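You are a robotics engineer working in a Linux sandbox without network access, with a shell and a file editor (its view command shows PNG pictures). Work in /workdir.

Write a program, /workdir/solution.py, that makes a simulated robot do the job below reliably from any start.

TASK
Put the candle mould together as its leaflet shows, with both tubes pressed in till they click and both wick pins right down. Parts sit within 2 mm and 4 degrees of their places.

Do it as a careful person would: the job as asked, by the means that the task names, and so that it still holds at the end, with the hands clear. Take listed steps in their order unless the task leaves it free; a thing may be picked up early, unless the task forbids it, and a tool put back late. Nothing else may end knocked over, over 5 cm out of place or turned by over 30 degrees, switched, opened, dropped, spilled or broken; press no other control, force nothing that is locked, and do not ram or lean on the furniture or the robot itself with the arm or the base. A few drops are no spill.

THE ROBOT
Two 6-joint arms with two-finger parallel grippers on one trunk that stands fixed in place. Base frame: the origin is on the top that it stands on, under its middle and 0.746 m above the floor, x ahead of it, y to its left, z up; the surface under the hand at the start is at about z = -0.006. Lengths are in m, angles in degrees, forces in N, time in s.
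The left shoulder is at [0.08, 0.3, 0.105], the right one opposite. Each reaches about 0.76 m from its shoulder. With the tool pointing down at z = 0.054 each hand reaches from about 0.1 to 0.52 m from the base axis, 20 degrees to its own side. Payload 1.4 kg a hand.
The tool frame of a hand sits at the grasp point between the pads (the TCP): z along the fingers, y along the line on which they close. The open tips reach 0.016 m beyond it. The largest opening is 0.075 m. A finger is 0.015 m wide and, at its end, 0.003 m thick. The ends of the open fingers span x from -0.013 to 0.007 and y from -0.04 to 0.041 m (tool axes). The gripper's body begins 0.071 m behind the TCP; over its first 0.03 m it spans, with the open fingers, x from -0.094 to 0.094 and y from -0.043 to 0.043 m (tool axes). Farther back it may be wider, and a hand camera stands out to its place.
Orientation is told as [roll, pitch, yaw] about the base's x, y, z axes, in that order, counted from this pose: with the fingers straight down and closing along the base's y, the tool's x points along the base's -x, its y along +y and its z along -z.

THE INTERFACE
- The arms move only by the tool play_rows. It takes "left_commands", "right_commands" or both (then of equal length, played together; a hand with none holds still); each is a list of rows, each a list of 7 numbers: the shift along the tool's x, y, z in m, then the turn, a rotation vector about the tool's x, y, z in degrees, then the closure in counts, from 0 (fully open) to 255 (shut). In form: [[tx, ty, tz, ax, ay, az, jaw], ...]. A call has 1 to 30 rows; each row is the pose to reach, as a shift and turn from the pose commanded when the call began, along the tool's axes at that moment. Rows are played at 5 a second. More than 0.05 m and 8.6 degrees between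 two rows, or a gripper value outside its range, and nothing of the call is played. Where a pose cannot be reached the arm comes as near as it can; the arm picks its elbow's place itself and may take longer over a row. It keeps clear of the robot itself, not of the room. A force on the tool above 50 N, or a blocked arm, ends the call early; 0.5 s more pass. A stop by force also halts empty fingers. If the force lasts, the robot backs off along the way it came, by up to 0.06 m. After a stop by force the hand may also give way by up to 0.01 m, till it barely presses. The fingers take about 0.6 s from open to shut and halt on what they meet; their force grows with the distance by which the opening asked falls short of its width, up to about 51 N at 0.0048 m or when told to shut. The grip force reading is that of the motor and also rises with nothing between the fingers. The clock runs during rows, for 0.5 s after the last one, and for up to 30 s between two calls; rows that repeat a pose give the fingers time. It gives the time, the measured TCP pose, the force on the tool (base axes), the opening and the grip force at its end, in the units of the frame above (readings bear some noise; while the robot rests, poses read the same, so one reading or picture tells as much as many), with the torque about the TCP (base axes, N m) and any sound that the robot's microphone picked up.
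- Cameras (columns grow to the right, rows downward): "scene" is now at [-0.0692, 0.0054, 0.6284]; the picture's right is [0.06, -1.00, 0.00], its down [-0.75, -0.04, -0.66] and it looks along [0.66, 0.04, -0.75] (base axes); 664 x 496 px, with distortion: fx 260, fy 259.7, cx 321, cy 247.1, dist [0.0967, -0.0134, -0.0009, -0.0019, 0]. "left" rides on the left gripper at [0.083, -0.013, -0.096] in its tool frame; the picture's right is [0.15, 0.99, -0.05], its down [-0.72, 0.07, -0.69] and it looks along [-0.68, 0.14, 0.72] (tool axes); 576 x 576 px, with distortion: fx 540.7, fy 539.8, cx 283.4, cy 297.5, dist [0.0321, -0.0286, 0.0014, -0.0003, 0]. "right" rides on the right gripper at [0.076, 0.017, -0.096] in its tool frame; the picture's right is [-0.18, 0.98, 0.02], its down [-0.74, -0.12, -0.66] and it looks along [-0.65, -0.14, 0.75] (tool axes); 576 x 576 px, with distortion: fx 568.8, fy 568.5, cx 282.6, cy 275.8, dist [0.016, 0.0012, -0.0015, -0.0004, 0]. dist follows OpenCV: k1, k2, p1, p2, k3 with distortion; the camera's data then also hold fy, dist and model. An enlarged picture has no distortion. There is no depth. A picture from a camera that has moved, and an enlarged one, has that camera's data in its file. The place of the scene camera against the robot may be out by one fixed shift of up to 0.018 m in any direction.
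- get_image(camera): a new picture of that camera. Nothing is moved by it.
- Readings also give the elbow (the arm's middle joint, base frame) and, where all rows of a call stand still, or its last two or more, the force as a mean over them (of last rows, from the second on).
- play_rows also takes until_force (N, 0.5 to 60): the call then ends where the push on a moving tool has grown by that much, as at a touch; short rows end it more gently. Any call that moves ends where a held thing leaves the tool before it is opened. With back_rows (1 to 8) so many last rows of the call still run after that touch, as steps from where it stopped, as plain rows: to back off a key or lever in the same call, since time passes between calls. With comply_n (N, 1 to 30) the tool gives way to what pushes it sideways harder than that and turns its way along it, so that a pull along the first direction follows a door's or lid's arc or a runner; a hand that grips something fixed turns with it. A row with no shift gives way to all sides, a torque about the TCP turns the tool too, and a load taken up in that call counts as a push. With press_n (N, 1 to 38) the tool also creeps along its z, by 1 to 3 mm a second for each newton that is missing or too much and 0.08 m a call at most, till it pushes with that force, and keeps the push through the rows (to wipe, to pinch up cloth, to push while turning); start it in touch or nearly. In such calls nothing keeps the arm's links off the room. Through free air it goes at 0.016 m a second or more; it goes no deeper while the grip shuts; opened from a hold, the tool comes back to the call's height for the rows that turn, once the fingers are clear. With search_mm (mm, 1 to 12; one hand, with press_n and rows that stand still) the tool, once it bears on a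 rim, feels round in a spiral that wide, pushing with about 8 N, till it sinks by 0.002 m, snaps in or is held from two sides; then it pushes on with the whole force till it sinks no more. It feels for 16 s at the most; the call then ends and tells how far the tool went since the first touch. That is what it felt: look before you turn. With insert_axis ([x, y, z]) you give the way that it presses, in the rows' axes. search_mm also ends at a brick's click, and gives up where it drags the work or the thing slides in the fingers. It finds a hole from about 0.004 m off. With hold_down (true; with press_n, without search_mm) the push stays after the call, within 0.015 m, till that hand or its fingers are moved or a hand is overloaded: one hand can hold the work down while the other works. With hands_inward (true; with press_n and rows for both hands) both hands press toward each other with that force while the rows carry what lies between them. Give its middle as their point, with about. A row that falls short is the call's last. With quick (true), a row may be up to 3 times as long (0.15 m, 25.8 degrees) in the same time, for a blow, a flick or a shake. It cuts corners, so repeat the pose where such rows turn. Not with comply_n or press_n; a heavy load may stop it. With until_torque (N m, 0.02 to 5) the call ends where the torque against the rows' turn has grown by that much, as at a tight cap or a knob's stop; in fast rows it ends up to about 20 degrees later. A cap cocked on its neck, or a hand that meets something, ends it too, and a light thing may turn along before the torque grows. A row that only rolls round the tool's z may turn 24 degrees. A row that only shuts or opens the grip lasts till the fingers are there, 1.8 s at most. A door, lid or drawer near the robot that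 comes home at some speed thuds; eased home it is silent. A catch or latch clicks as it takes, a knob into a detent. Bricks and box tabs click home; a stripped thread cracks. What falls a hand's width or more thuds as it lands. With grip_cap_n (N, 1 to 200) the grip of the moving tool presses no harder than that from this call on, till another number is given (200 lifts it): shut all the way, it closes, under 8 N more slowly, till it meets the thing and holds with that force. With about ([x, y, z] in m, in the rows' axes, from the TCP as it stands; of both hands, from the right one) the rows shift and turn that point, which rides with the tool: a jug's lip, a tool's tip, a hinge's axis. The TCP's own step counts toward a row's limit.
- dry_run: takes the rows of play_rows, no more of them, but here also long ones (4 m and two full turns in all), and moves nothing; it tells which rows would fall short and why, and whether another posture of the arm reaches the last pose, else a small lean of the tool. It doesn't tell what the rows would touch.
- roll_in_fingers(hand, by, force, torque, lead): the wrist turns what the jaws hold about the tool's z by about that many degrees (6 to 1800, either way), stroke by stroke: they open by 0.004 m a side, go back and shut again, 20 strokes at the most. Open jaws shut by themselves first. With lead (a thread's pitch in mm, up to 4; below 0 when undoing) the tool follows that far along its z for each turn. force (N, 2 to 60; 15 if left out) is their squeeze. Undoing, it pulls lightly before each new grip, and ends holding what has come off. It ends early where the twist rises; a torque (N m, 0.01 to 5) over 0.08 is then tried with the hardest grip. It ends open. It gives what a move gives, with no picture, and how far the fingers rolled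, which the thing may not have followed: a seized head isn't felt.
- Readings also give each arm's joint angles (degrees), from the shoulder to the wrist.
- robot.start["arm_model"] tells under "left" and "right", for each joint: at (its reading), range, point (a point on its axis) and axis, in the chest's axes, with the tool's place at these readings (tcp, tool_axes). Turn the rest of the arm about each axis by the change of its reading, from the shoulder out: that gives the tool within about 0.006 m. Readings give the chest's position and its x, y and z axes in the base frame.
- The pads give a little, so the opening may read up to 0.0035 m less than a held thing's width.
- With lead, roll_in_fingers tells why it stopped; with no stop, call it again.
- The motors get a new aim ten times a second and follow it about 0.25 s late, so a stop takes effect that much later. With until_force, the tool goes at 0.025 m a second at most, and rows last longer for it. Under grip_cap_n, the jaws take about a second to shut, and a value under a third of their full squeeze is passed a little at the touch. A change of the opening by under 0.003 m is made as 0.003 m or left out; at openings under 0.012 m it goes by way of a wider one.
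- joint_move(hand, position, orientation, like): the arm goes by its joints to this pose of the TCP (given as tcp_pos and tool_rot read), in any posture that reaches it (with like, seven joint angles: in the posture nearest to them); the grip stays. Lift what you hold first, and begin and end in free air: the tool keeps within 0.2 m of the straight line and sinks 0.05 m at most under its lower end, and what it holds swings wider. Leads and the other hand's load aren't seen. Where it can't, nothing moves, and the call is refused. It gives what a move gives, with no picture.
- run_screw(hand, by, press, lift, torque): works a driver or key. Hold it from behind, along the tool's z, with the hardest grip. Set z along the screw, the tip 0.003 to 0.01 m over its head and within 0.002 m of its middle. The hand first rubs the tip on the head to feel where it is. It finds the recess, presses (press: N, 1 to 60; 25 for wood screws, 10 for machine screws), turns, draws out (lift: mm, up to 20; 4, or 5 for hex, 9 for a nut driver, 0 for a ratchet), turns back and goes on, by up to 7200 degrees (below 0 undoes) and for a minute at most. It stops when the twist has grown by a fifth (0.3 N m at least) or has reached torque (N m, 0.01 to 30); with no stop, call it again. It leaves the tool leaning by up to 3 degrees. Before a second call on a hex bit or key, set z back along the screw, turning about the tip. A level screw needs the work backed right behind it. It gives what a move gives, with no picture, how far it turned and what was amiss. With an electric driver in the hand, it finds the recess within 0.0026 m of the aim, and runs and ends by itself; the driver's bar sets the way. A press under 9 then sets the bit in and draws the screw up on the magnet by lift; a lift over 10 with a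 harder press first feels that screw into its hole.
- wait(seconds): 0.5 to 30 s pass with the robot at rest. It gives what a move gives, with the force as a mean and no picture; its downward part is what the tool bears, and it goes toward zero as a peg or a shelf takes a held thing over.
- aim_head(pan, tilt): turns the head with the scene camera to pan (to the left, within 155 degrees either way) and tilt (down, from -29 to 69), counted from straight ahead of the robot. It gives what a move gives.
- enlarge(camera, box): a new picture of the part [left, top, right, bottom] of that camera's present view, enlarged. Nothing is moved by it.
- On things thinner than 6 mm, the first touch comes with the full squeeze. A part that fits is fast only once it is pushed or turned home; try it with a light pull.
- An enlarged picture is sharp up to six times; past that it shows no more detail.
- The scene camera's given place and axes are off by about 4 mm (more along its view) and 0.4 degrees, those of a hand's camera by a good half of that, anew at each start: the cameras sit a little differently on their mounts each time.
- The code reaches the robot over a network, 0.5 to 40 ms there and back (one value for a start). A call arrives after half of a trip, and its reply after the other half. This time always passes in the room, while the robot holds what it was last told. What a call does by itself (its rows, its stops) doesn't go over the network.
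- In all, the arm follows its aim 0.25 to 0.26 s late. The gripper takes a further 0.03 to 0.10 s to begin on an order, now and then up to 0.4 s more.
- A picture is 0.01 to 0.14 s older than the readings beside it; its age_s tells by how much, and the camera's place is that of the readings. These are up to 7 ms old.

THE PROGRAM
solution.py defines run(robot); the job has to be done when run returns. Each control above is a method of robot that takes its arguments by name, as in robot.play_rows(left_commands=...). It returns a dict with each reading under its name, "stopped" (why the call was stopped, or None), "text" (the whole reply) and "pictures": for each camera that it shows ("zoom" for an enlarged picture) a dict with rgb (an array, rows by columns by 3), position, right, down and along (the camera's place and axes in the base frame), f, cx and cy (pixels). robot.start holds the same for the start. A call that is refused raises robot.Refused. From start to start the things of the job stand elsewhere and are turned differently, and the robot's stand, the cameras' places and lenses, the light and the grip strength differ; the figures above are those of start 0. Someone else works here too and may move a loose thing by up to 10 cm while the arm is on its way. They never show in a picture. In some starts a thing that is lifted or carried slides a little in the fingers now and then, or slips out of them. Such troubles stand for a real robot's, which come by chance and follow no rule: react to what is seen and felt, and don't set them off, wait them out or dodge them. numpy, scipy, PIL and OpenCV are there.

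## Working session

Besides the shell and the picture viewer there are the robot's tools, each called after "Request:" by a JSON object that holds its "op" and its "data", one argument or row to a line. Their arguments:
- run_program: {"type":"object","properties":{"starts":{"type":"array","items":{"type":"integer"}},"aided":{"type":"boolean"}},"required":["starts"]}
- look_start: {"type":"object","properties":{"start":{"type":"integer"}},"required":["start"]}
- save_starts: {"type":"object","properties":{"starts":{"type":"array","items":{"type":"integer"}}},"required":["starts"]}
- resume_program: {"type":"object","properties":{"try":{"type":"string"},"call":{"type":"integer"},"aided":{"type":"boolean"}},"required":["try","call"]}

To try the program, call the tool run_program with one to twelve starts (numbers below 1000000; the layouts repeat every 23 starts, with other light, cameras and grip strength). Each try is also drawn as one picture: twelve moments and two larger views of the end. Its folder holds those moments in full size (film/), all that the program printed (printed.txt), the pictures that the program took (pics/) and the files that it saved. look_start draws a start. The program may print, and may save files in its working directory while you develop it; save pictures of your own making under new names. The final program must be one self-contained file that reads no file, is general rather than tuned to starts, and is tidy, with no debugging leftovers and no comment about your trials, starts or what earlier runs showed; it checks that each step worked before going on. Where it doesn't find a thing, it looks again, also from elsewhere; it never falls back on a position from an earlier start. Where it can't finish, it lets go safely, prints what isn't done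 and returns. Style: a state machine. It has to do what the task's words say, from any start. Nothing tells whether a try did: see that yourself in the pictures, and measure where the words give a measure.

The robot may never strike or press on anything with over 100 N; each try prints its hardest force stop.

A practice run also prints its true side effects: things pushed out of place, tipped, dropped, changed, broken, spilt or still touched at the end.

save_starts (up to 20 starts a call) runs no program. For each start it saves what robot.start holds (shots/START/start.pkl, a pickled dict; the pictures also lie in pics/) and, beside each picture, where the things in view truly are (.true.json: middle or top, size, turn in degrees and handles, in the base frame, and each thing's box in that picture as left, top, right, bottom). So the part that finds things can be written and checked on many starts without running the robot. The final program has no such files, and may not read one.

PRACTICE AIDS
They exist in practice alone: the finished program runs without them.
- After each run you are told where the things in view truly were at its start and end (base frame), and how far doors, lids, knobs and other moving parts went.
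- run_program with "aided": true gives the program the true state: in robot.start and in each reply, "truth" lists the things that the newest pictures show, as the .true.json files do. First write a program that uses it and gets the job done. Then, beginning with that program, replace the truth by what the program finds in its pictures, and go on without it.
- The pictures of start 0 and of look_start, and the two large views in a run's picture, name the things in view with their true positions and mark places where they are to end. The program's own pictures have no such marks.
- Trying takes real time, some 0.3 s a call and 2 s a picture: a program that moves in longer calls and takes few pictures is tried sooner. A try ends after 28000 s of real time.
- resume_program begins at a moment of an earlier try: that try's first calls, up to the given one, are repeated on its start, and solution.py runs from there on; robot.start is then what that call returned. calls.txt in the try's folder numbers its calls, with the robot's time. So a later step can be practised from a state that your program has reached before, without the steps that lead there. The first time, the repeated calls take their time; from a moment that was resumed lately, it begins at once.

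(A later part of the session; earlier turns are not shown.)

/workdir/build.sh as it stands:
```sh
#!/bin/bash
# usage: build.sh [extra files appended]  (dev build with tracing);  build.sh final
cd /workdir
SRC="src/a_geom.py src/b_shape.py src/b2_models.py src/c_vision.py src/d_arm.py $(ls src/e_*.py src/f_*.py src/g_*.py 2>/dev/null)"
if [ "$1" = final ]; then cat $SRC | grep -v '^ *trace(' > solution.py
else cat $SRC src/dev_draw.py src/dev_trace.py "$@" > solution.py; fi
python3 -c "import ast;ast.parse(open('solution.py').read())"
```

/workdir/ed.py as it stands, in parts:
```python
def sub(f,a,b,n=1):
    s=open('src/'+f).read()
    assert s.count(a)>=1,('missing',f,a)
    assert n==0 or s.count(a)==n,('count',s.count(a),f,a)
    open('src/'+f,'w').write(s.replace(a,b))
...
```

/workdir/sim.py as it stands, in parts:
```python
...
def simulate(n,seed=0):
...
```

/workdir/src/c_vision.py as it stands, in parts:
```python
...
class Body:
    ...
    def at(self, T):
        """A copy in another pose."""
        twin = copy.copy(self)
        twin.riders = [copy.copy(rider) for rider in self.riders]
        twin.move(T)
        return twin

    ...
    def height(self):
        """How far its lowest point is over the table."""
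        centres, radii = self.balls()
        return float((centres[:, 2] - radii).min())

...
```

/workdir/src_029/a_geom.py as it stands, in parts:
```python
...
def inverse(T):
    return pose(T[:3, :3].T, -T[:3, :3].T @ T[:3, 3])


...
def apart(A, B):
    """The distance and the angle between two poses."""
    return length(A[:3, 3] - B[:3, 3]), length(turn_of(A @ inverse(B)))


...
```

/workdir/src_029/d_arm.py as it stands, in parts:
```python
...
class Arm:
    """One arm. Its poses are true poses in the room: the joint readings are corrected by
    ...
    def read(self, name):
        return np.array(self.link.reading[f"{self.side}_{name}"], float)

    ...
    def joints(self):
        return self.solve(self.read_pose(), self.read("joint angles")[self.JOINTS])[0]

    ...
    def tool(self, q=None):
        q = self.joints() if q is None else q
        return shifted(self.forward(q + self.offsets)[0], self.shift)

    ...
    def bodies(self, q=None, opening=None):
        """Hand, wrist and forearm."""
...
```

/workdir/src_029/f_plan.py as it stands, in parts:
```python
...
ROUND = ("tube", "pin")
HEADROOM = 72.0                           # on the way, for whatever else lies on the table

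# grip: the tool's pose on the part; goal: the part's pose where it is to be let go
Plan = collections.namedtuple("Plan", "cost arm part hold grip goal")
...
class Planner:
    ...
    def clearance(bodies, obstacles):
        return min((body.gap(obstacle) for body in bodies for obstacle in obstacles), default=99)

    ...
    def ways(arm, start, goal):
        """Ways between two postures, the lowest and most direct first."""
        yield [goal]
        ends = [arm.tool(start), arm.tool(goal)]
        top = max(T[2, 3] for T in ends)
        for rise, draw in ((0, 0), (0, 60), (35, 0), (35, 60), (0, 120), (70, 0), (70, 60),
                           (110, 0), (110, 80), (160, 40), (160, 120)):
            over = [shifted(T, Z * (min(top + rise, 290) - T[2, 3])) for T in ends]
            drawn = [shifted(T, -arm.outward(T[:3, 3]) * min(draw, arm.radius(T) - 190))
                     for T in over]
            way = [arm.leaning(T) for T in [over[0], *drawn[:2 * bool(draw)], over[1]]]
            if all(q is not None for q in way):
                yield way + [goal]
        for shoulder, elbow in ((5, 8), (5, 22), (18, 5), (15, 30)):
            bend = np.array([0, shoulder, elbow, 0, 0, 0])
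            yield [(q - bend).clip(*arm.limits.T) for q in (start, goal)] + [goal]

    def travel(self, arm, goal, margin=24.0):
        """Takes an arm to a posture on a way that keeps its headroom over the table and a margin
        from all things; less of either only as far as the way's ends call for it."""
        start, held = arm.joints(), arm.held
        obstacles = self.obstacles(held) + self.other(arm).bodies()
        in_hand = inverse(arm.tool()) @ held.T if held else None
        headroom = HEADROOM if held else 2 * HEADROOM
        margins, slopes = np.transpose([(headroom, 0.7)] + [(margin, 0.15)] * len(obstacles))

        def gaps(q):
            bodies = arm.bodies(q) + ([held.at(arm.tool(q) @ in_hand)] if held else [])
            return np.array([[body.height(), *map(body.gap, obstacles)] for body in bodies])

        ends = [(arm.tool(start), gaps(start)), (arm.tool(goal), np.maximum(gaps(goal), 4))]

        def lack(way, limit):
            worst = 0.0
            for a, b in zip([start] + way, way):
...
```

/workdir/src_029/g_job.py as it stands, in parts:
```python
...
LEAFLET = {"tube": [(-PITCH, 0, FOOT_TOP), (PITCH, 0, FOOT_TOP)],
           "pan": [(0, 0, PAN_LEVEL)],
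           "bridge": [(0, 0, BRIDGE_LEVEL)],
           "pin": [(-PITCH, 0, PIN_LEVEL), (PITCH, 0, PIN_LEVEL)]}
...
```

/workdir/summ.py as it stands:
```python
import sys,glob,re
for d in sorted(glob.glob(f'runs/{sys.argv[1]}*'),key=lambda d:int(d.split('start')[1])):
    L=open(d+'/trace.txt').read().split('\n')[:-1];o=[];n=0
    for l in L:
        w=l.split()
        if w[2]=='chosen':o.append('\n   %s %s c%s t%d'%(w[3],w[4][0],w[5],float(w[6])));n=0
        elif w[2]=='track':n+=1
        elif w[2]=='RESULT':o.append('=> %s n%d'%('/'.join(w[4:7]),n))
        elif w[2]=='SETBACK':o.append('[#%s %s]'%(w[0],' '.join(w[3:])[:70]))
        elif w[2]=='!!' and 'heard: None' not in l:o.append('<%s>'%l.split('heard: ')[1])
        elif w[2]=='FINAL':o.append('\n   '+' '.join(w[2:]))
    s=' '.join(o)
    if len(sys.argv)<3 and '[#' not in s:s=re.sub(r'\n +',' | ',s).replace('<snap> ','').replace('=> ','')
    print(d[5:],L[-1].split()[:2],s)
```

```bash
cd /workdir && python3 summ.py 029 | cut -c1-230; grep "chosen\|SETBACK" runs/029_start303/trace.txt | cut -c1-120; grep "confirm tube" runs/029_start303/trace.txt | awk '$5>0.5' | cut -c1-140
```

```text
029_start300 ['406', '1146']  | tube l c1.75 t0 0.21/0.37/0.15 n4  | tube l c2.08 t0 0.10/0.41/0.07 n5  | pan l c4.25 t0 0.30/0.34/0.26 n4  | bridge l c4.57 t0 0.67/0.48/0.62 n5  | pin l c4.29 t26 0.23/-0.38/0.20 n9  | pin l c5.15
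029_start301 ['469', '1344']  | tube l c1.76 t0 0.10/0.38/0.08 n5  | tube l c1.96 t0 0.29/0.49/0.17 n4  | pan l c3.81 t0 0.25/0.19/0.20 n4  | bridge l c6.00 t24 0.30/0.75/0.35 n5  | pin r c4.47 t32 0.88/0.25/1.17 n13  | pin l c4.7
029_start302 ['441', '1228']  | tube l c1.67 t0 0.18/0.10/0.10 n4  | tube l c2.30 t8 0.07/-0.08/0.10 n6  | pan l c3.43 t0 0.96/-0.01/1.08 n5  | bridge l c5.28 t8 0.33/0.45/0.28 n5  | pin l c4.36 t26 0.27/-0.23/0.06 n12  | pin l c4
029_start303 ['473', '1350'] 
   tube l c2.08 t8 [#66 the left arm was stopped: stopped in row 6 (left hand): the held thing] <thud> 
   tube l c2.22 t0 <snap> => 0.18/0.05/0.17 n6 
   tube_ l c25.05 t90 [#208 the left hand doesn't see the tube] 
   tube_ l c25.83 t90 [#279 the left hand doesn't see the tube] [#345 no tube is in sight] [#405 no tube is in sight] [#467 no tube is in sight] 
   FINAL [tube 0.18 0.05 0.18]
029_start304 ['437', '1249'] 
   tube l c2.03 t8 <snap> => 0.12/0.35/0.17 n5 
   tube l c2.54 t8 <snap> => 0.27/0.13/0.26 n5 
   pan l c4.40 t8 [#169 the left hand doesn't see the pan] 
   pan l c4.48 t8 => 0.57/0.08/0.05 n4 
   bridge r c5.35 t16 => 0.86/0.51/0.32 n8 
   pin r c4.20 t26 => 0.31/-0.02/0.43 n9 
   pin r c4.17 t32 => 0.35/-0.57/0.22 n9 
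   FINAL [tube 0.11 0.35 0.20] [tube 0.27 0.13 0.29] [pan 0.14 0.35 0.06] [bridge 0.82 0.64 0.35] [pin 0.42 -0.39 0.32] [pin 0.34 -0.57 0.22]
029_start305 ['459', '1234'] 
   tube l c1.72 t0 <snap> => 0.14/0.14/0.07 n5 
   tube l c2.50 t0 [#108 the left hand doesn't see the tube] 
   tube l c2.35 t0 <snap> => 0.14/0.18/0.14 n4 
   pan l c3.91 t0 => 0.70/-0.09/0.21 n8 
   bridge l c5.20 t0 => 0.15/0.41/0.54 n6 
   pin l c4.50 t26 => 0.13/-0.38/0.16 n9 
   pin l c4.50 t26 => 0.21/-0.55/0.34 n10 
   FINAL [tube 0.14 0.14 0.17] [tube 0.15 0.18 0.11] [pan 0.60 0.28 0.14] [bridge 0.33 0.70 0.10] [pin 0.22 -0.60 0.46] [pin 0.21 -0.55 0.33]
029_start306 ['413', '1234']  | tube l c1.70 t0 0.07/0.67/0.19 n4  | tube l c2.12 t0 0.09/0.71/0.18 n5  | pan l c3.08 t0 0.33/0.57/0.34 n5  | bridge l c5.47 t16 0.72/0.89/0.84 n5  | pin l c3.86 t26 0.29/-0.35/0.45 n10  | pin l c3.
029_start307 ['558', '1429'] 
   tube l c2.39 t0 [#65 the left arm was stopped: stopped in row 16 (left hand): the held thin] 
   tube l c2.10 t0 <snap> => 0.23/0.34/0.15 n4 
   tube_ l c26.97 t90 
   tube_ l c4.00 t48 
   tube l c2.38 t8 <snap> => 0.22/0.14/0.11 n5 
   pan l c3.92 t8 => 0.50/0.04/0.43 n4 
   bridge l c5.26 t16 => 1.18/0.61/0.82 n7 
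   pin r c4.58 t32 => 0.42/-0.78/0.97 n12 
   pin r c5.06 t38 => 1.26/-0.30/0.93 n14 
   FINAL [tube 0.25 0.34 0.10] [tube 0.23 0.14 0.10] [pan 1.10 0.12 0.50] [bridge 1.58 0.48 0.64] [pin 0.64 0.49 1.43] [pin 1.25 -0.30 0.94]
029_start308 ['505', '1294'] 
   tube l c1.80 t0 <snap> => 0.09/0.33/0.05 n5 
   tube l c2.13 t8 [#112 the left hand doesn't see the tube] 
   tube l c2.21 t8 <snap> => 0.24/0.07/0.15 n5 
   pan l c3.73 t8 => 0.29/0.25/0.24 n5 
   bridge l c4.48 t8 => 1.01/0.65/0.71 n8 
   pin l c4.35 t32 => 0.62/-0.82/0.44 n13 
   pin l c4.54 t32 => 0.89/-0.42/1.71 n16 
   FINAL [tube 0.10 0.33 0.03] [tube 0.23 0.07 0.20] [pan 0.47 0.13 0.16] [bridge 0.87 0.52 0.43] [pin 0.63 -0.66 1.12] [pin 0.90 -0.42 1.70]
029_start309 ['435', '1162']  | tube l c1.73 t0 0.25/-0.26/0.05 n6  | tube l c2.11 t0 0.22/-0.22/0.12 n4  | pan l c3.51 t0 0.37/-0.24/0.38 n8  | bridge l c3.93 t0 0.46/0.27/0.21 n5  | pin l c4.26 t26 0.52/-0.15/0.18 n10  | pin l c
029_start310 ['594', '1615'] 
   tube l c1.73 t0 <snap> => 0.23/0.06/0.09 n5 
   tube l c2.03 t0 <snap> => 0.45/-0.02/0.08 n5 
   pan l c3.57 t0 [#166 the left hand doesn't see the pan] 
   pan l c3.98 t8 => 0.70/-0.23/0.56 n6 
   bridge l c4.23 t0 => 0.17/0.37/0.23 n6 
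   pin l c4.73 t32 => 1.01/-0.42/0.37 n15 
   pin l c4.48 t32 [#421 the block isn't where it was] => 1.82/-0.99/0.71 n17 [#524 no more parts sit right than before] 
   pin! r c2.52 t26 => 1.06/-0.95/0.47 n9 
   FINAL [tube 0.26 0.06 0.16] [tube 0.46 -0.02 0.11] [pan 0.85 -0.07 0.42] [bridge 1.52 0.42 0.56] [pin 0.97 -0.42 1.02] [pin 1.05 -0.95 0.47]
029_start311 ['438', '1299']  | tube l c1.86 t0 0.31/0.21/0.10 n6  | tube l c2.44 t8 0.33/0.02/0.18 n4  | pan l c3.86 t0 0.21/-0.01/0.13 n6  | bridge l c4.96 t8 0.45/0.40/0.34 n6  | pin r c4.15 t26 0.11/0.32/0.82 n13  | pin l c4.2
  54  200 chosen tube left 2.08 8.00 [34.00 0 14.00] [-0.4   0.   78.97]
  66  224 SETBACK the left arm was stopped: stopped in row 6 (left hand): the held thing left the tool; the commanded po
  94  259 chosen tube left 2.22 0.00 [34.00 0 14.00] [ 0.97 -0.26 78.93]
 205  539 chosen tube_ left 25.05 90.00 [-34.00 0 14.00] [-10.     0.    36.11]
 208  544 SETBACK the left hand doesn't see the tube
 276  788 chosen tube_ left 25.83 90.00 [-34.00 0 14.00] [-10.     0.    38.11]
 279  794 SETBACK the left hand doesn't see the tube
 345  997 SETBACK no tube is in sight
 405 1177 SETBACK no tube is in sight
 467 1342 SETBACK no tube is in sight
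   9   23 confirm tube 0.84 [234.37 137.     0.  ] 0.00 [0.85 0.84] [0.85] [219] <002>
  10   23 confirm tube 0.81 [358.73 309.19   0.  ] 0.00 [0.81 0.81] [0.81] [221] <003>
  48  164 confirm tube 0.86 [228.48 135.57   0.05] 0.02 [0.86 0.86] [0.86] [219] <022>
  49  165 confirm tube 0.81 [351.05 305.7    0.02] 0.01 [0.81 0.81] [0.81] [221] <023>
  73  232 confirm tube 0.85 [228.48 135.58   0.05] 0.02 [0.85 0.85] [0.85] [219] <034>
 203  519 confirm tube 0.57 [458.18 424.16  20.43] 87.54 [0.57 0.57 0.71] [0.57] [192] <229>
 274  756 confirm tube 0.54 [383.97 382.31  18.02] 89.47 [0.54 0.54 0.54] [0.54] [206] <404>
 402 1168 confirm tube 0.52 [383.79 380.    18.63] 89.50 [0.54 0.54 0.52] [0.54] [207] <784>
```

```bash
cd /workdir && n=$(grep -n "no more parts" runs/029_start310/trace.txt | head -1 | cut -d: -f1); sed -n "$((n-75)),$((n+70))p" runs/029_start310/trace.txt | grep -v "register\|track\|expect\|confirm\|arrived\|nudge" | cut -c1-150
```

```text
 469 1232    slide 5.12 [-0.7 -0.3  4.3] 1.25 37.12 0.37
 470 1234    slide 5.15 [ 0.7 -0.9  5.2] 1.09 29.91 0.30
 473 1241    misfit pin [0.47 0.87] 29.99 [-0.44 -1.19  0.  ] F [ 0.7 -0.9  5.2]
 474 1246    slide 5.09 [-0.3  0.8  4.6] 0.62 22.85 0.56
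 475 1248    slide 5.04 [ 0.2 -1.1  5.3] 1.09 16.96 0.49
 476 1251    slide 5.38 [ 0.9 -0.7  5.4] 0.97 8.46 0.41
 477 1254    slide 4.93 [0.3 0.2 3.3] 0.35 2.45 0.37
 480 1261    misfit pin [ 0.7  -0.03] 2.08 [ 0.24 -0.14  0.  ] F [0.3 0.2 3.3]
 480 1261 == press
 481 1267    push 6 [ 0.6 -1.2  6.3] [ 0.35 -0.31 -0.24] [ 0.11 -0.3  -0.1 ] 14.60
 482 1270    push 10 [-0.5  0.6  8.6] [ 0.32  0.18 -1.01] [ 0.16 -0.08 -0.04] 14.60
 485 1277    misfit pin [ 1.22 -0.1 ] -0.39 [0.16 0.03 0.  ] F [-0.5  0.6  8.6]
 485 1277 == centre
 489 1291    misfit pin [ 1.38 -0.09] -0.27 [ 0.02 -0.27  0.  ] F [1.4 0.4 1.1]
 490 1297    urge [-0.48  0.03  0.  ] [ 0.17  0.01 -0.01  0.02  0.13  0.06]
 493 1306    misfit pin [ 1.38 -0.1 ] -0.27 [ 0.04 -0.3   0.  ] F [0.1 0.  0.4]
 494 1312    urge [-0.97  0.07  0.  ] [ 0.19 -0.03  0.08 -0.06 -0.1  -0.18]
 497 1319    misfit pin [ 1.25 -0.08] -0.10 [-0.09 -0.25  0.  ] F [-0.7 -0.4 -1. ]
 498 1325    urge [-1.4   0.09  0.  ] [ 0.25  0.05 -0.    0.04 -0.08 -0.12]
 501 1333    misfit pin [ 1.26 -0.07] -0.10 [-0.07 -0.18 -0.  ] F [-0.1 -0.1  0.1]
 502 1338    urge [-1.85  0.12  0.  ] [ 0.24  0.01  0.01  0.06 -0.14 -0.05]
 505 1345    misfit pin [ 1.15 -0.06] -0.07 [-0.11 -0.18  0.  ] F [ 2.  -0.3  1.4]
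 506 1351    urge [-2.25  0.14  0.  ] [ 0.27 -0.    0.04  0.02 -0.23 -0.02]
 509 1357    misfit pin [ 1.16 -0.1 ] -0.05 [-0.16 -0.19  0.  ] F [ 1.1 -0.4  1.3]
 510 1363    urge [-2.66  0.17  0.  ] [ 0.31 -0.    0.02  0.04 -0.26 -0.08]
 513 1370    misfit pin [ 1.13 -0.09] -0.03 [-0.17 -0.25  0.  ] F [ 0.6 -1.4  2.4]
 514 1376    urge [-3.05  0.2   0.  ] [ 0.34 -0.03  0.07  0.02 -0.24 -0.05]
 516 1384 == release
 521 1393 == inspect
 524 1398    misfit pin [ 1.74 -0.53] -0.99 [ 0.51 -0.5   0.  ] F [0.2 1.3 1.2]
 524 1398 RESULT pin 1.82 -0.99 0.71
 524 1398 SETBACK no more parts sit right than before
 524 1398 == recover
 527 1400 == survey
 527 1400 travel right 1 -0.05 [39.05 85.98] [-39.96 -15.95  85.18  80.91  88.79   2.55]
 529 1403 travel left 1 -0.05 [33.69 125.75] [-39.32 -15.83  85.28  78.42  91.36   0.27]
 533 1408 == choose
 533 1412 chosen pin! right 2.52 26.00 [-34.00 0 14.50] [ -0.    -3.48 128.24]
 533 1412 == approach
 534 1415 travel right 1 -0.05 [87.42 18.73] [ 53.32  21.02  67.37  67.    76.43 -19.52]
 535 1418 == grasp
 536 1418 sight 0.82 0 [1.73 0.54] <151>
 538 1420 sight 0.79 0 [0.77 0.12] <152>
 540 1422 sight 0.79 0 [0.79 0.44] <153>
 540 1422    off [ 2.04  0.76 -0.1 ] [-0.14  0.02  0.08]
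 542 1423 sight 0.76 0 [0.32 0.04] <154>
 542 1423    off [-1.79 -0.25 -0.12] [ 0.   -0.79 -0.17]
 544 1425 sight 0.77 0 [1.10 0.06] <155>
 544 1425    off [ 0.2  -0.12  0.04] [-0.06 -0.44 -0.15]
 545 1427    gripped 14.90 15.63 51.4
 545 1430 post [  6.95 -34.51 127.63  60.55  44.47 -69.2 ]
 545 1430 travel left 1 -0.05 [68.19 29.44] [  6.95 -34.51 127.63  60.55  44.47 -69.2 ]
 547 1451 == slide
 547 1451 == press
 548 1455    push 6 [-0.3 -0.1  5. ] [ 0.49  0.28 -2.1 ] [-0.04  0.24 -0.09] 14.90
 549 1459    push 10 [0.8 1.6 8.1] [ 0.49 -0.02 -2.4 ] [-0.26  0.2  -0.03] 14.90
 552 1467    misfit pin [0.42 0.62] -0.08 [-0.29  0.16 -0.  ] F [0.8 1.6 8.1]
 552 1467 == centre
 556 1481    misfit pin [0.58 1.11] -0.52 [-0.01  0.25 -0.  ] F [-1.5 -1.7 -1.2]
 557 1489    urge [-0.2  -0.39  0.  ] [-0.1   0.01 -0.1   0.09  0.    0.  ]
 560 1497    misfit pin [0.6  1.09] -0.50 [-0.06  0.33 -0.  ] F [ 0.5  1.2 -0.1]
 561 1505    urge [-0.41 -0.77  0.  ] [ 0.02  0.11 -0.29  0.27  0.04 -0.  ]
 564 1513    misfit pin [0.74 1.21] -0.51 [-0.19  0.45 -0.  ] F [0.9 1.7 2. ]
 565 1521    urge [-0.67 -1.19  0.  ] [-0.    0.1  -0.26  0.27 -0.01 -0.11]
 568 1529    misfit pin [0.74 1.19] -0.50 [-0.24  0.53 -0.  ] F [1.4 1.3 0.8]
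 569 1538    urge [-0.93 -1.61  0.  ] [ 0.03 -0.13  0.09  0.02  0.07 -0.06]
 572 1547    misfit pin [0.61 1.  ] -0.52 [-0.2   0.49 -0.  ] F [1.9 1.7 1.1]
 573 1555    urge [-1.14 -1.96  0.  ] [ 0.    0.12 -0.26  0.35  0.03 -0.12]
```

```bash
cd /workdir && cat sim.py | head -120
```

```text
# offline kinematic harness: python3 sim.py FIRST LAST [seed]  (seed>0: one part moved <=10cm)
exec(open('dev.py').read().split('if __name__')[0])
NAMES={'candle mould foot':'foot','copper pouring pan':'pan','wooden wick bridge':'bridge','wick pin':'pin','tin mould tube':'tube','wick pin block':'block'}
LOG=[];VERB=int(os.environ.get('V',0))
def trace(*a,**k):
    LOG.append(a)
    if VERB and not str(a[0]).startswith(' '): print(*a)
def world(n):
    th={}
    for c in('scene','left','right'):
        for t in json.load(open(f'shots/{n}/pics/000_{c}.true.json'))['things']: th[t['name'],tuple(t['centre'])]=t
    th=list(th.values());foot=[t for t in th if t['name']=='candle mould foot'][0]
    z0=foot['foot_top_z'][0]*1000;size=max(foot['size'])*1000/150
    parts=[];leaf=[];clutter=[]
    for t in th:
        c=np.array(t['centre'])*1000;s=np.array(t['size'])*1000;k=NAMES.get(t['name']);yaw=t['yaw']
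        c[2]=t['foot_top_z'][0]*1000-z0
        if k:
            if s[1]>s[0]+5:yaw+=90
            parts.append(Body(k,pose(turn(Z*yaw),c),SHAPES[k],size))
        elif 'leaflet' in t['name']:
            if s[0]>s[1]:yaw+=90
            if np.cos(np.radians(yaw))<0:yaw+=180
            b=Body('leaflet',pose(turn(Z*yaw),c-heading(yaw)*90),leaflet_shape(max(s[:2])+10))
            (leaf if abs(c[1])<520 else clutter).append(b)
        else: clutter.append(Body(t['name'],pose(turn(Z*yaw),c),block_of((-s[0]/2,-s[1]/2,0),(s[0]/2,s[1]/2,s[2]))))
    return parts,leaf,clutter,z0
class Fake:
    class Refused(Exception):pass
    def __init__(s,n): s.start=pickle.load(open(f'shots/{n}/start.pkl','rb'));s.r={k:v for k,v in s.start.items() if k!='pictures'};s.rows=0;s.worst={}
    def bind(s,job,clutter):
        s.job=job;s.clutter=clutter;s.cmd={a.side:a.read_pose() for a in job.arms};s.q={a.side:a.joints() for a in job.arms}
    def play_rows(s,**k):
        for arm in s.job.arms:
            rows=k.get(arm.side+'_commands');d=arm.side
            if not rows:continue
            assert len(rows)<=30
            base=s.cmd[d];text='';inhand=inverse(arm.tool())@arm.held.T if arm.held else None
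            for i,row in enumerate(rows):
                T=base@pose(turn(row[3:6]),np.array(row[:3])*1000);a=apart(T,s.cmd[d])
                if a[0]>50 or a[1]>8.6: raise s.Refused('row too long %s'%(a,))
                q,ok=arm.solve(T,s.q[d]);s.cmd[d]=T;s.rows+=1
                if not ok or (q<arm.limits[:,0]-.5).any() or (q>arm.limits[:,1]+.5).any():text='out of reach';q=q.clip(*arm.limits.T)
                e=q-s.q[d];s.q[d]=s.q[d]+np.sign(e)*np.maximum(np.abs(e)-arm.TRAIL,0)
                if np.abs(e).max()>1 and i%2:
                    B=arm.bodies(s.q[d])+([arm.held.at(arm.tool(s.q[d])@inhand)] if arm.held else [])
                    for o in s.clutter+s.job.bench.leaflets+s.job.planner.other(arm).bodies():
                        g=min(b.gap(o) for b in B)
                        if g<s.worst.get(o.kind,(15,))[0]:s.worst[o.kind]=(round(g),STATE[0])
            w=75*(1-rows[-1][6]/255)
            if s.job.hold and w<1:w=s.job.hold.width*s.job.part.size
            T=arm.forward(s.q[d])[0];s.r=dict(s.r)
            s.r.update({d+'_tcp_pos':T[:3,3]/1000,d+'_tool_rot':Rotation.from_matrix(T[:3,:3]@FINGERS_DOWN).as_euler('xyz',degrees=True),d+'_joint angles':np.insert(s.q[d],2,0),d+'_width':w/1000,'text':text,'stopped':None})
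        return s.r
STATE=[''];Job.PATIENCE=3
def simulate(n,seed=0):
    LOG.clear();parts,leaf,clutter,z0=world(n);rng=np.random.default_rng([n,seed]);note=''
    robot=Fake(n);job=Job(robot);robot.bind(job,clutter);b=job.bench
    for a in job.arms:a.find_mount=lambda p:None
    if seed:
        p=rng.choice([p for p in parts if p.kind!='pin']);group=[p]+[q for q in parts if p.kind=='block' and q.kind=='pin' and q.gap(p)<0];T0=[g.T for g in group]
        for _ in range(200):
            d=heading(rng.uniform(0,360))*rng.uniform(40,100);a=rng.uniform(-20,20)
            for g,T in zip(group,T0):g.T=shifted(turned(T,Z*a,T0[0][:3,3]),d)
            if p.T[0,3]>140 and all(p.gap(o)>8 and length(p.middle()-o.middle())>30 for o in parts+leaf+clutter if o not in group):break
        else:
            for g,T in zip(group,T0):g.T=T
        note='%s->(%d,%d)'%(p.kind,*p.T[:2,3])
    def resurvey():
        p=job.part
        if p and p not in b.parts:
            m=flat(p.middle());o=[r.T for f in (0,1)[p.kind=='pin':1+(p.kind in LYING)] for r in rests(p.kind,p.size,f)]
            if p.kind in ROUND:T=min(o,key=lambda T:length(T[:3,2]-p.T[:3,2]))
            else:T=min([L for T in o for L in likenesses(p.kind,T)],key=lambda T:apart(T,p.T)[1])
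            p.T=shifted(T,m-flat(p.at(T).middle()));b.parts.append(p)
    def first_look():
        b.head=Body('head',pose(p=(-66,20,620-z0)));b.leaflets=leaf;b.parts=list(parts)
        b.boards=[Body('board',c.T,block_of(c.shape.low,flat(c.shape.high)+Z*65)) for c in clutter if c.kind=='peg board']
        for a in job.arms:a.shift=np.array([0,0,-z0]);a.offsets=rng.normal(size=6)*(.5,.5,.5,2,2,2)
    b.first_look=first_look;b.survey=resurvey;b.track=lambda *a,**k:True;b.confirm=lambda *a,**k:True;b.glance=lambda:None;b.doubt=lambda p:None;b.spots=[flat(p.middle()) for p in parts if p.kind!='foot']
    def sight(part,*a,**k):
        if part is job.arm.held and not hasattr(part,'slid'):
            part.slid=1;T=job.arm.tool();part.T=turned(part.T,T[:3,1]*rng.normal()*(2.5 if part.kind=='pin' else 1.5),apply(T,PINCH))
        return 0.0
    job.sight=sight
    def calibrate():
        for arm in job.arms:
            for q in job.planner.tour(arm,4):job.planner.travel(arm,q,margin=45)
            job.planner.travel(arm,arm.parked(),margin=45)
        return job.choose
    def press():
        job.arm.glide(job.over_seat(0));job.clicked.append(job.part);return job.release
    rel=job.release
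    def release():
        job.part.T=job.home(job.part,job.place);job.arm.held=None;return rel()
    job.calibrate=calibrate if os.environ.get('TOUR') else job.choose;job.press=press;job.release=release
    globals()['JOB']=job
    t=time.time();import io,contextlib
    with contextlib.redirect_stdout(sys.stdout if VERB else io.StringIO()): job.run()
    o=[]
    for l in LOG:
        if l[0]=='chosen':o.append('%s%s c%.1f t%d'%(l[1][:2]+l[1][-1]*(l[1][-1] in'!_'),l[2][0].upper(),l[3],l[4]))
        if l[0]=='SETBACK':
            x='[%s]'%str(l[1])[4:30];o.append('[]' if x in o else x)
        if l[0]=='post' and l[1] is None:o.append('NOPOST')
        if l[0]=='rest':o.append('[rest %d]'%l[3])
    ok=not job.undone()
    print(n,seed,note,'ok' if ok else 'FAIL','%ds'%(time.time()-t),robot.rows,robot.worst or '',*(o if not ok or any(x[0] in'[N' for x in o) or os.environ.get('ALL') else []),flush=True)
_tr=trace
def trace(*a,**k):
    if a[0]=='==':STATE[0]=a[1]+(':'+JOB.part.kind if 'JOB' in globals() and JOB.part else '')
    _tr(*a,**k)
if __name__=='__main__':
    from multiprocessing import Pool
    a=[int(x) for x in sys.argv[1:]];seeds=range(a[2],a[-1]+1) if len(a)>2 else [0]
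    jobs=[(n,s) for s in seeds for n in range(a[0],a[1]+1)]
    if len(jobs)==1:simulate(*jobs[0])
    else:
        with Pool(2) as p:p.starmap(simulate,jobs,1)
```

```bash
cd /workdir && cat > low.py <<'EOF'
exec(open('sim.py').read().split("\nif __name__")[0])
for k in list(LEAFLET)[1:]: del LEAFLET[k]
H=[]
_f=Arm.fly
def fly(self,ps):
    if self.held:
        ih=inverse(self.tool())@self.held.T;qs=[self.joints()]+list(ps);h=[];g=99
        for a,b in zip(qs,qs[1:]):
            n=int(apart(self.tool(a),self.tool(b))[0]/10)+2
            for q in np.linspace(a,b,n)[1:]:
                B=self.held.at(self.tool(q)@ih);h.append(B.height());g=min(g,JOB.planner.clearance([B]+self.bodies(q),JOB.planner.obstacles(self.held)))
        H.append('n%d mean %d max %d gap %d'%(len(ps),np.mean(h),max(h),g))
    return _f(self,ps)
Arm.fly=fly
def one(n):
    import io
    H.clear();s=io.StringIO()
    with contextlib.redirect_stdout(s): simulate(n)
    print(s.getvalue().strip()[:60],H,flush=True)
if __name__=='__main__':
    from multiprocessing import Pool
    with Pool(2) as p:p.map(one,range(23),1)
EOF
python3 - <<'EOF'
from ed import *
sub('f_plan.py','''        headroom = HEADROOM if held else 2 * HEADROOM
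''','''        headroom = HEADROOM if held else 2 * HEADROOM
        if held and held.kind == "tube":
            headroom, obstacles = TUBE_HEADROOM, obstacles + self.bench.boards
''')
sub('f_plan.py','''for whatever else lies on the table
''','''for whatever else lies on the table
TUBE_HEADROOM = 24.0                      # a tube, which could roll away if it fell, stays low
''')
EOF
./build.sh; OMP_NUM_THREADS=1 timeout 570 python3 low.py
```

```text
1 0  ok 13s 430 ['n3 mean 73 max 82 gap 21', 'n5 mean 47 max 49 gap 21']
0 0  ok 16s 445 ['n3 mean 75 max 85 gap 20', 'n3 mean 45 max 47 gap 20']
2 0  ok 15s 439 ['n3 mean 97 max 114 gap 21', 'n3 mean 123 max 161 gap 21']
3 0  ok 15s 443 ['n3 mean 45 max 46 gap 20', 'n3 mean 104 max 134 gap 20']
4 0  ok 16s 479 ['n3 mean 47 max 48 gap 21', 'n3 mean 100 max 126 gap 21']
5 0  ok 16s 442 ['n3 mean 71 max 80 gap 20', 'n3 mean 95 max 118 gap 20']
6 0  ok 16s 422 ['n3 mean 47 max 50 gap 20', 'n3 mean 46 max 48 gap 20']
7 0  ok 14s 448 ['n3 mean 48 max 52 gap 20', 'n3 mean 70 max 80 gap 20']
8 0  ok 14s 444 ['n5 mean 48 max 53 gap 21', 'n3 mean 123 max 158 gap 21']
9 0  ok 13s 400 ['n3 mean 50 max 54 gap 21', 'n5 mean 45 max 48 gap 21']
10 0  ok 13s 436 ['n3 mean 75 max 82 gap 21', 'n3 mean 46 max 49 gap 21']
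11 0  ok 15s 448 ['n3 mean 93 max 116 gap 21', 'n3 mean 121 max 159 gap 21']
13 0  ok 14s 433 ['n3 mean 45 max 47 gap 21', 'n3 mean 119 max 154 gap 21']
12 0  ok 17s 454 ['n3 mean 69 max 80 gap 20', 'n3 mean 97 max 125 gap 20']
15 0  ok 15s 425 ['n3 mean 44 max 45 gap 20', 'n3 mean 70 max 84 gap 20']
14 0  ok 16s 436 ['n3 mean 46 max 48 gap 20', 'n3 mean 44 max 46 gap 20']
17 0  ok 13s 445 ['n3 mean 75 max 85 gap 20', 'n5 mean 72 max 81 gap 20']
16 0  ok 13s 431 ['n3 mean 45 max 47 gap 20', 'n3 mean 105 max 127 gap 20']
18 0  ok 11s 428 ['n3 mean 43 max 44 gap 20', 'n3 mean 98 max 122 gap 20']
19 0  ok 13s 431 ['n3 mean 71 max 81 gap 21', 'n3 mean 100 max 123 gap 21']
21 0  ok 13s 431 ['n3 mean 45 max 46 gap 20', 'n3 mean 101 max 125 gap 20']
20 0  ok 16s 460 ['n3 mean 47 max 50 gap 20', 'n3 mean 45 max 47 gap 20']
22 0  ok 12s 442 ['n3 mean 45 max 47 gap 21', 'n3 mean 101 max 126 gap 21']
```

```bash
cd /workdir && python3 - <<'EOF'
from ed import *
sub('f_plan.py','((0, 0), (0, 60), (35, 0), (35, 60), (0, 120), (70, 0), (70, 60),','((5, 0), (5, 60), (5, 120), (35, 0), (35, 60), (70, 0), (70, 60),')
EOF
./build.sh; OMP_NUM_THREADS=1 timeout 570 python3 low.py | cut -c1-100
```

```text
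1 0  ok 13s 416 ['n3 mean 50 max 52 gap 21', 'n3 mean 51 max 52 gap 21']
0 0  ok 16s 420 ['n5 mean 51 max 55 gap 20', 'n3 mean 49 max 52 gap 20']
2 0  ok 14s 439 ['n3 mean 97 max 114 gap 21', 'n3 mean 123 max 161 gap 21']
3 0  ok 14s 429 ['n3 mean 49 max 51 gap 20', 'n3 mean 104 max 134 gap 20']
4 0  ok 15s 483 ['n3 mean 52 max 53 gap 21', 'n3 mean 100 max 126 gap 21']
5 0  ok 16s 438 ['n3 mean 48 max 50 gap 20', 'n3 mean 95 max 118 gap 20']
6 0  ok 16s 431 ['n3 mean 50 max 55 gap 20', 'n3 mean 50 max 53 gap 20']
7 0  ok 15s 444 ['n3 mean 52 max 57 gap 20', 'n3 mean 48 max 50 gap 20']
8 0  ok 14s 444 ['n5 mean 53 max 58 gap 21', 'n3 mean 123 max 158 gap 21']
9 0  ok 13s 395 ['n3 mean 54 max 59 gap 21', 'n3 mean 49 max 51 gap 21']
10 0  ok 12s 435 ['n3 mean 51 max 52 gap 21', 'n3 mean 50 max 54 gap 21']
11 0  ok 14s 448 ['n3 mean 93 max 116 gap 21', 'n3 mean 121 max 159 gap 21']
12 0  ok 16s 450 ['n3 mean 47 max 50 gap 20', 'n3 mean 97 max 125 gap 20']
13 0  ok 13s 429 ['n3 mean 49 max 52 gap 21', 'n3 mean 119 max 154 gap 21']
14 0  ok 15s 436 ['n3 mean 50 max 53 gap 20', 'n3 mean 48 max 51 gap 20']
15 0  ok 14s 421 ['n3 mean 48 max 50 gap 20', 'n3 mean 70 max 84 gap 20']
16 0  ok 13s 437 ['n3 mean 49 max 52 gap 20', 'n3 mean 105 max 127 gap 20']
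17 0  ok 13s 445 ['n3 mean 75 max 85 gap 20', 'n5 mean 72 max 81 gap 20']
18 0  ok 12s 428 ['n3 mean 47 max 49 gap 20', 'n3 mean 98 max 122 gap 20']
19 0  ok 14s 425 ['n3 mean 49 max 51 gap 21', 'n3 mean 100 max 123 gap 21']
20 0  ok 16s 463 ['n3 mean 51 max 55 gap 20', 'n3 mean 48 max 52 gap 20']
21 0  ok 14s 431 ['n3 mean 50 max 51 gap 20', 'n3 mean 101 max 125 gap 20']
22 0  ok 12s 442 ['n3 mean 50 max 52 gap 21', 'n3 mean 101 max 126 gap 21']
```

```bash
cd /workdir && ./build.sh; rm -rf src_030; cp -r src src_030
```

```text
(no output)
```

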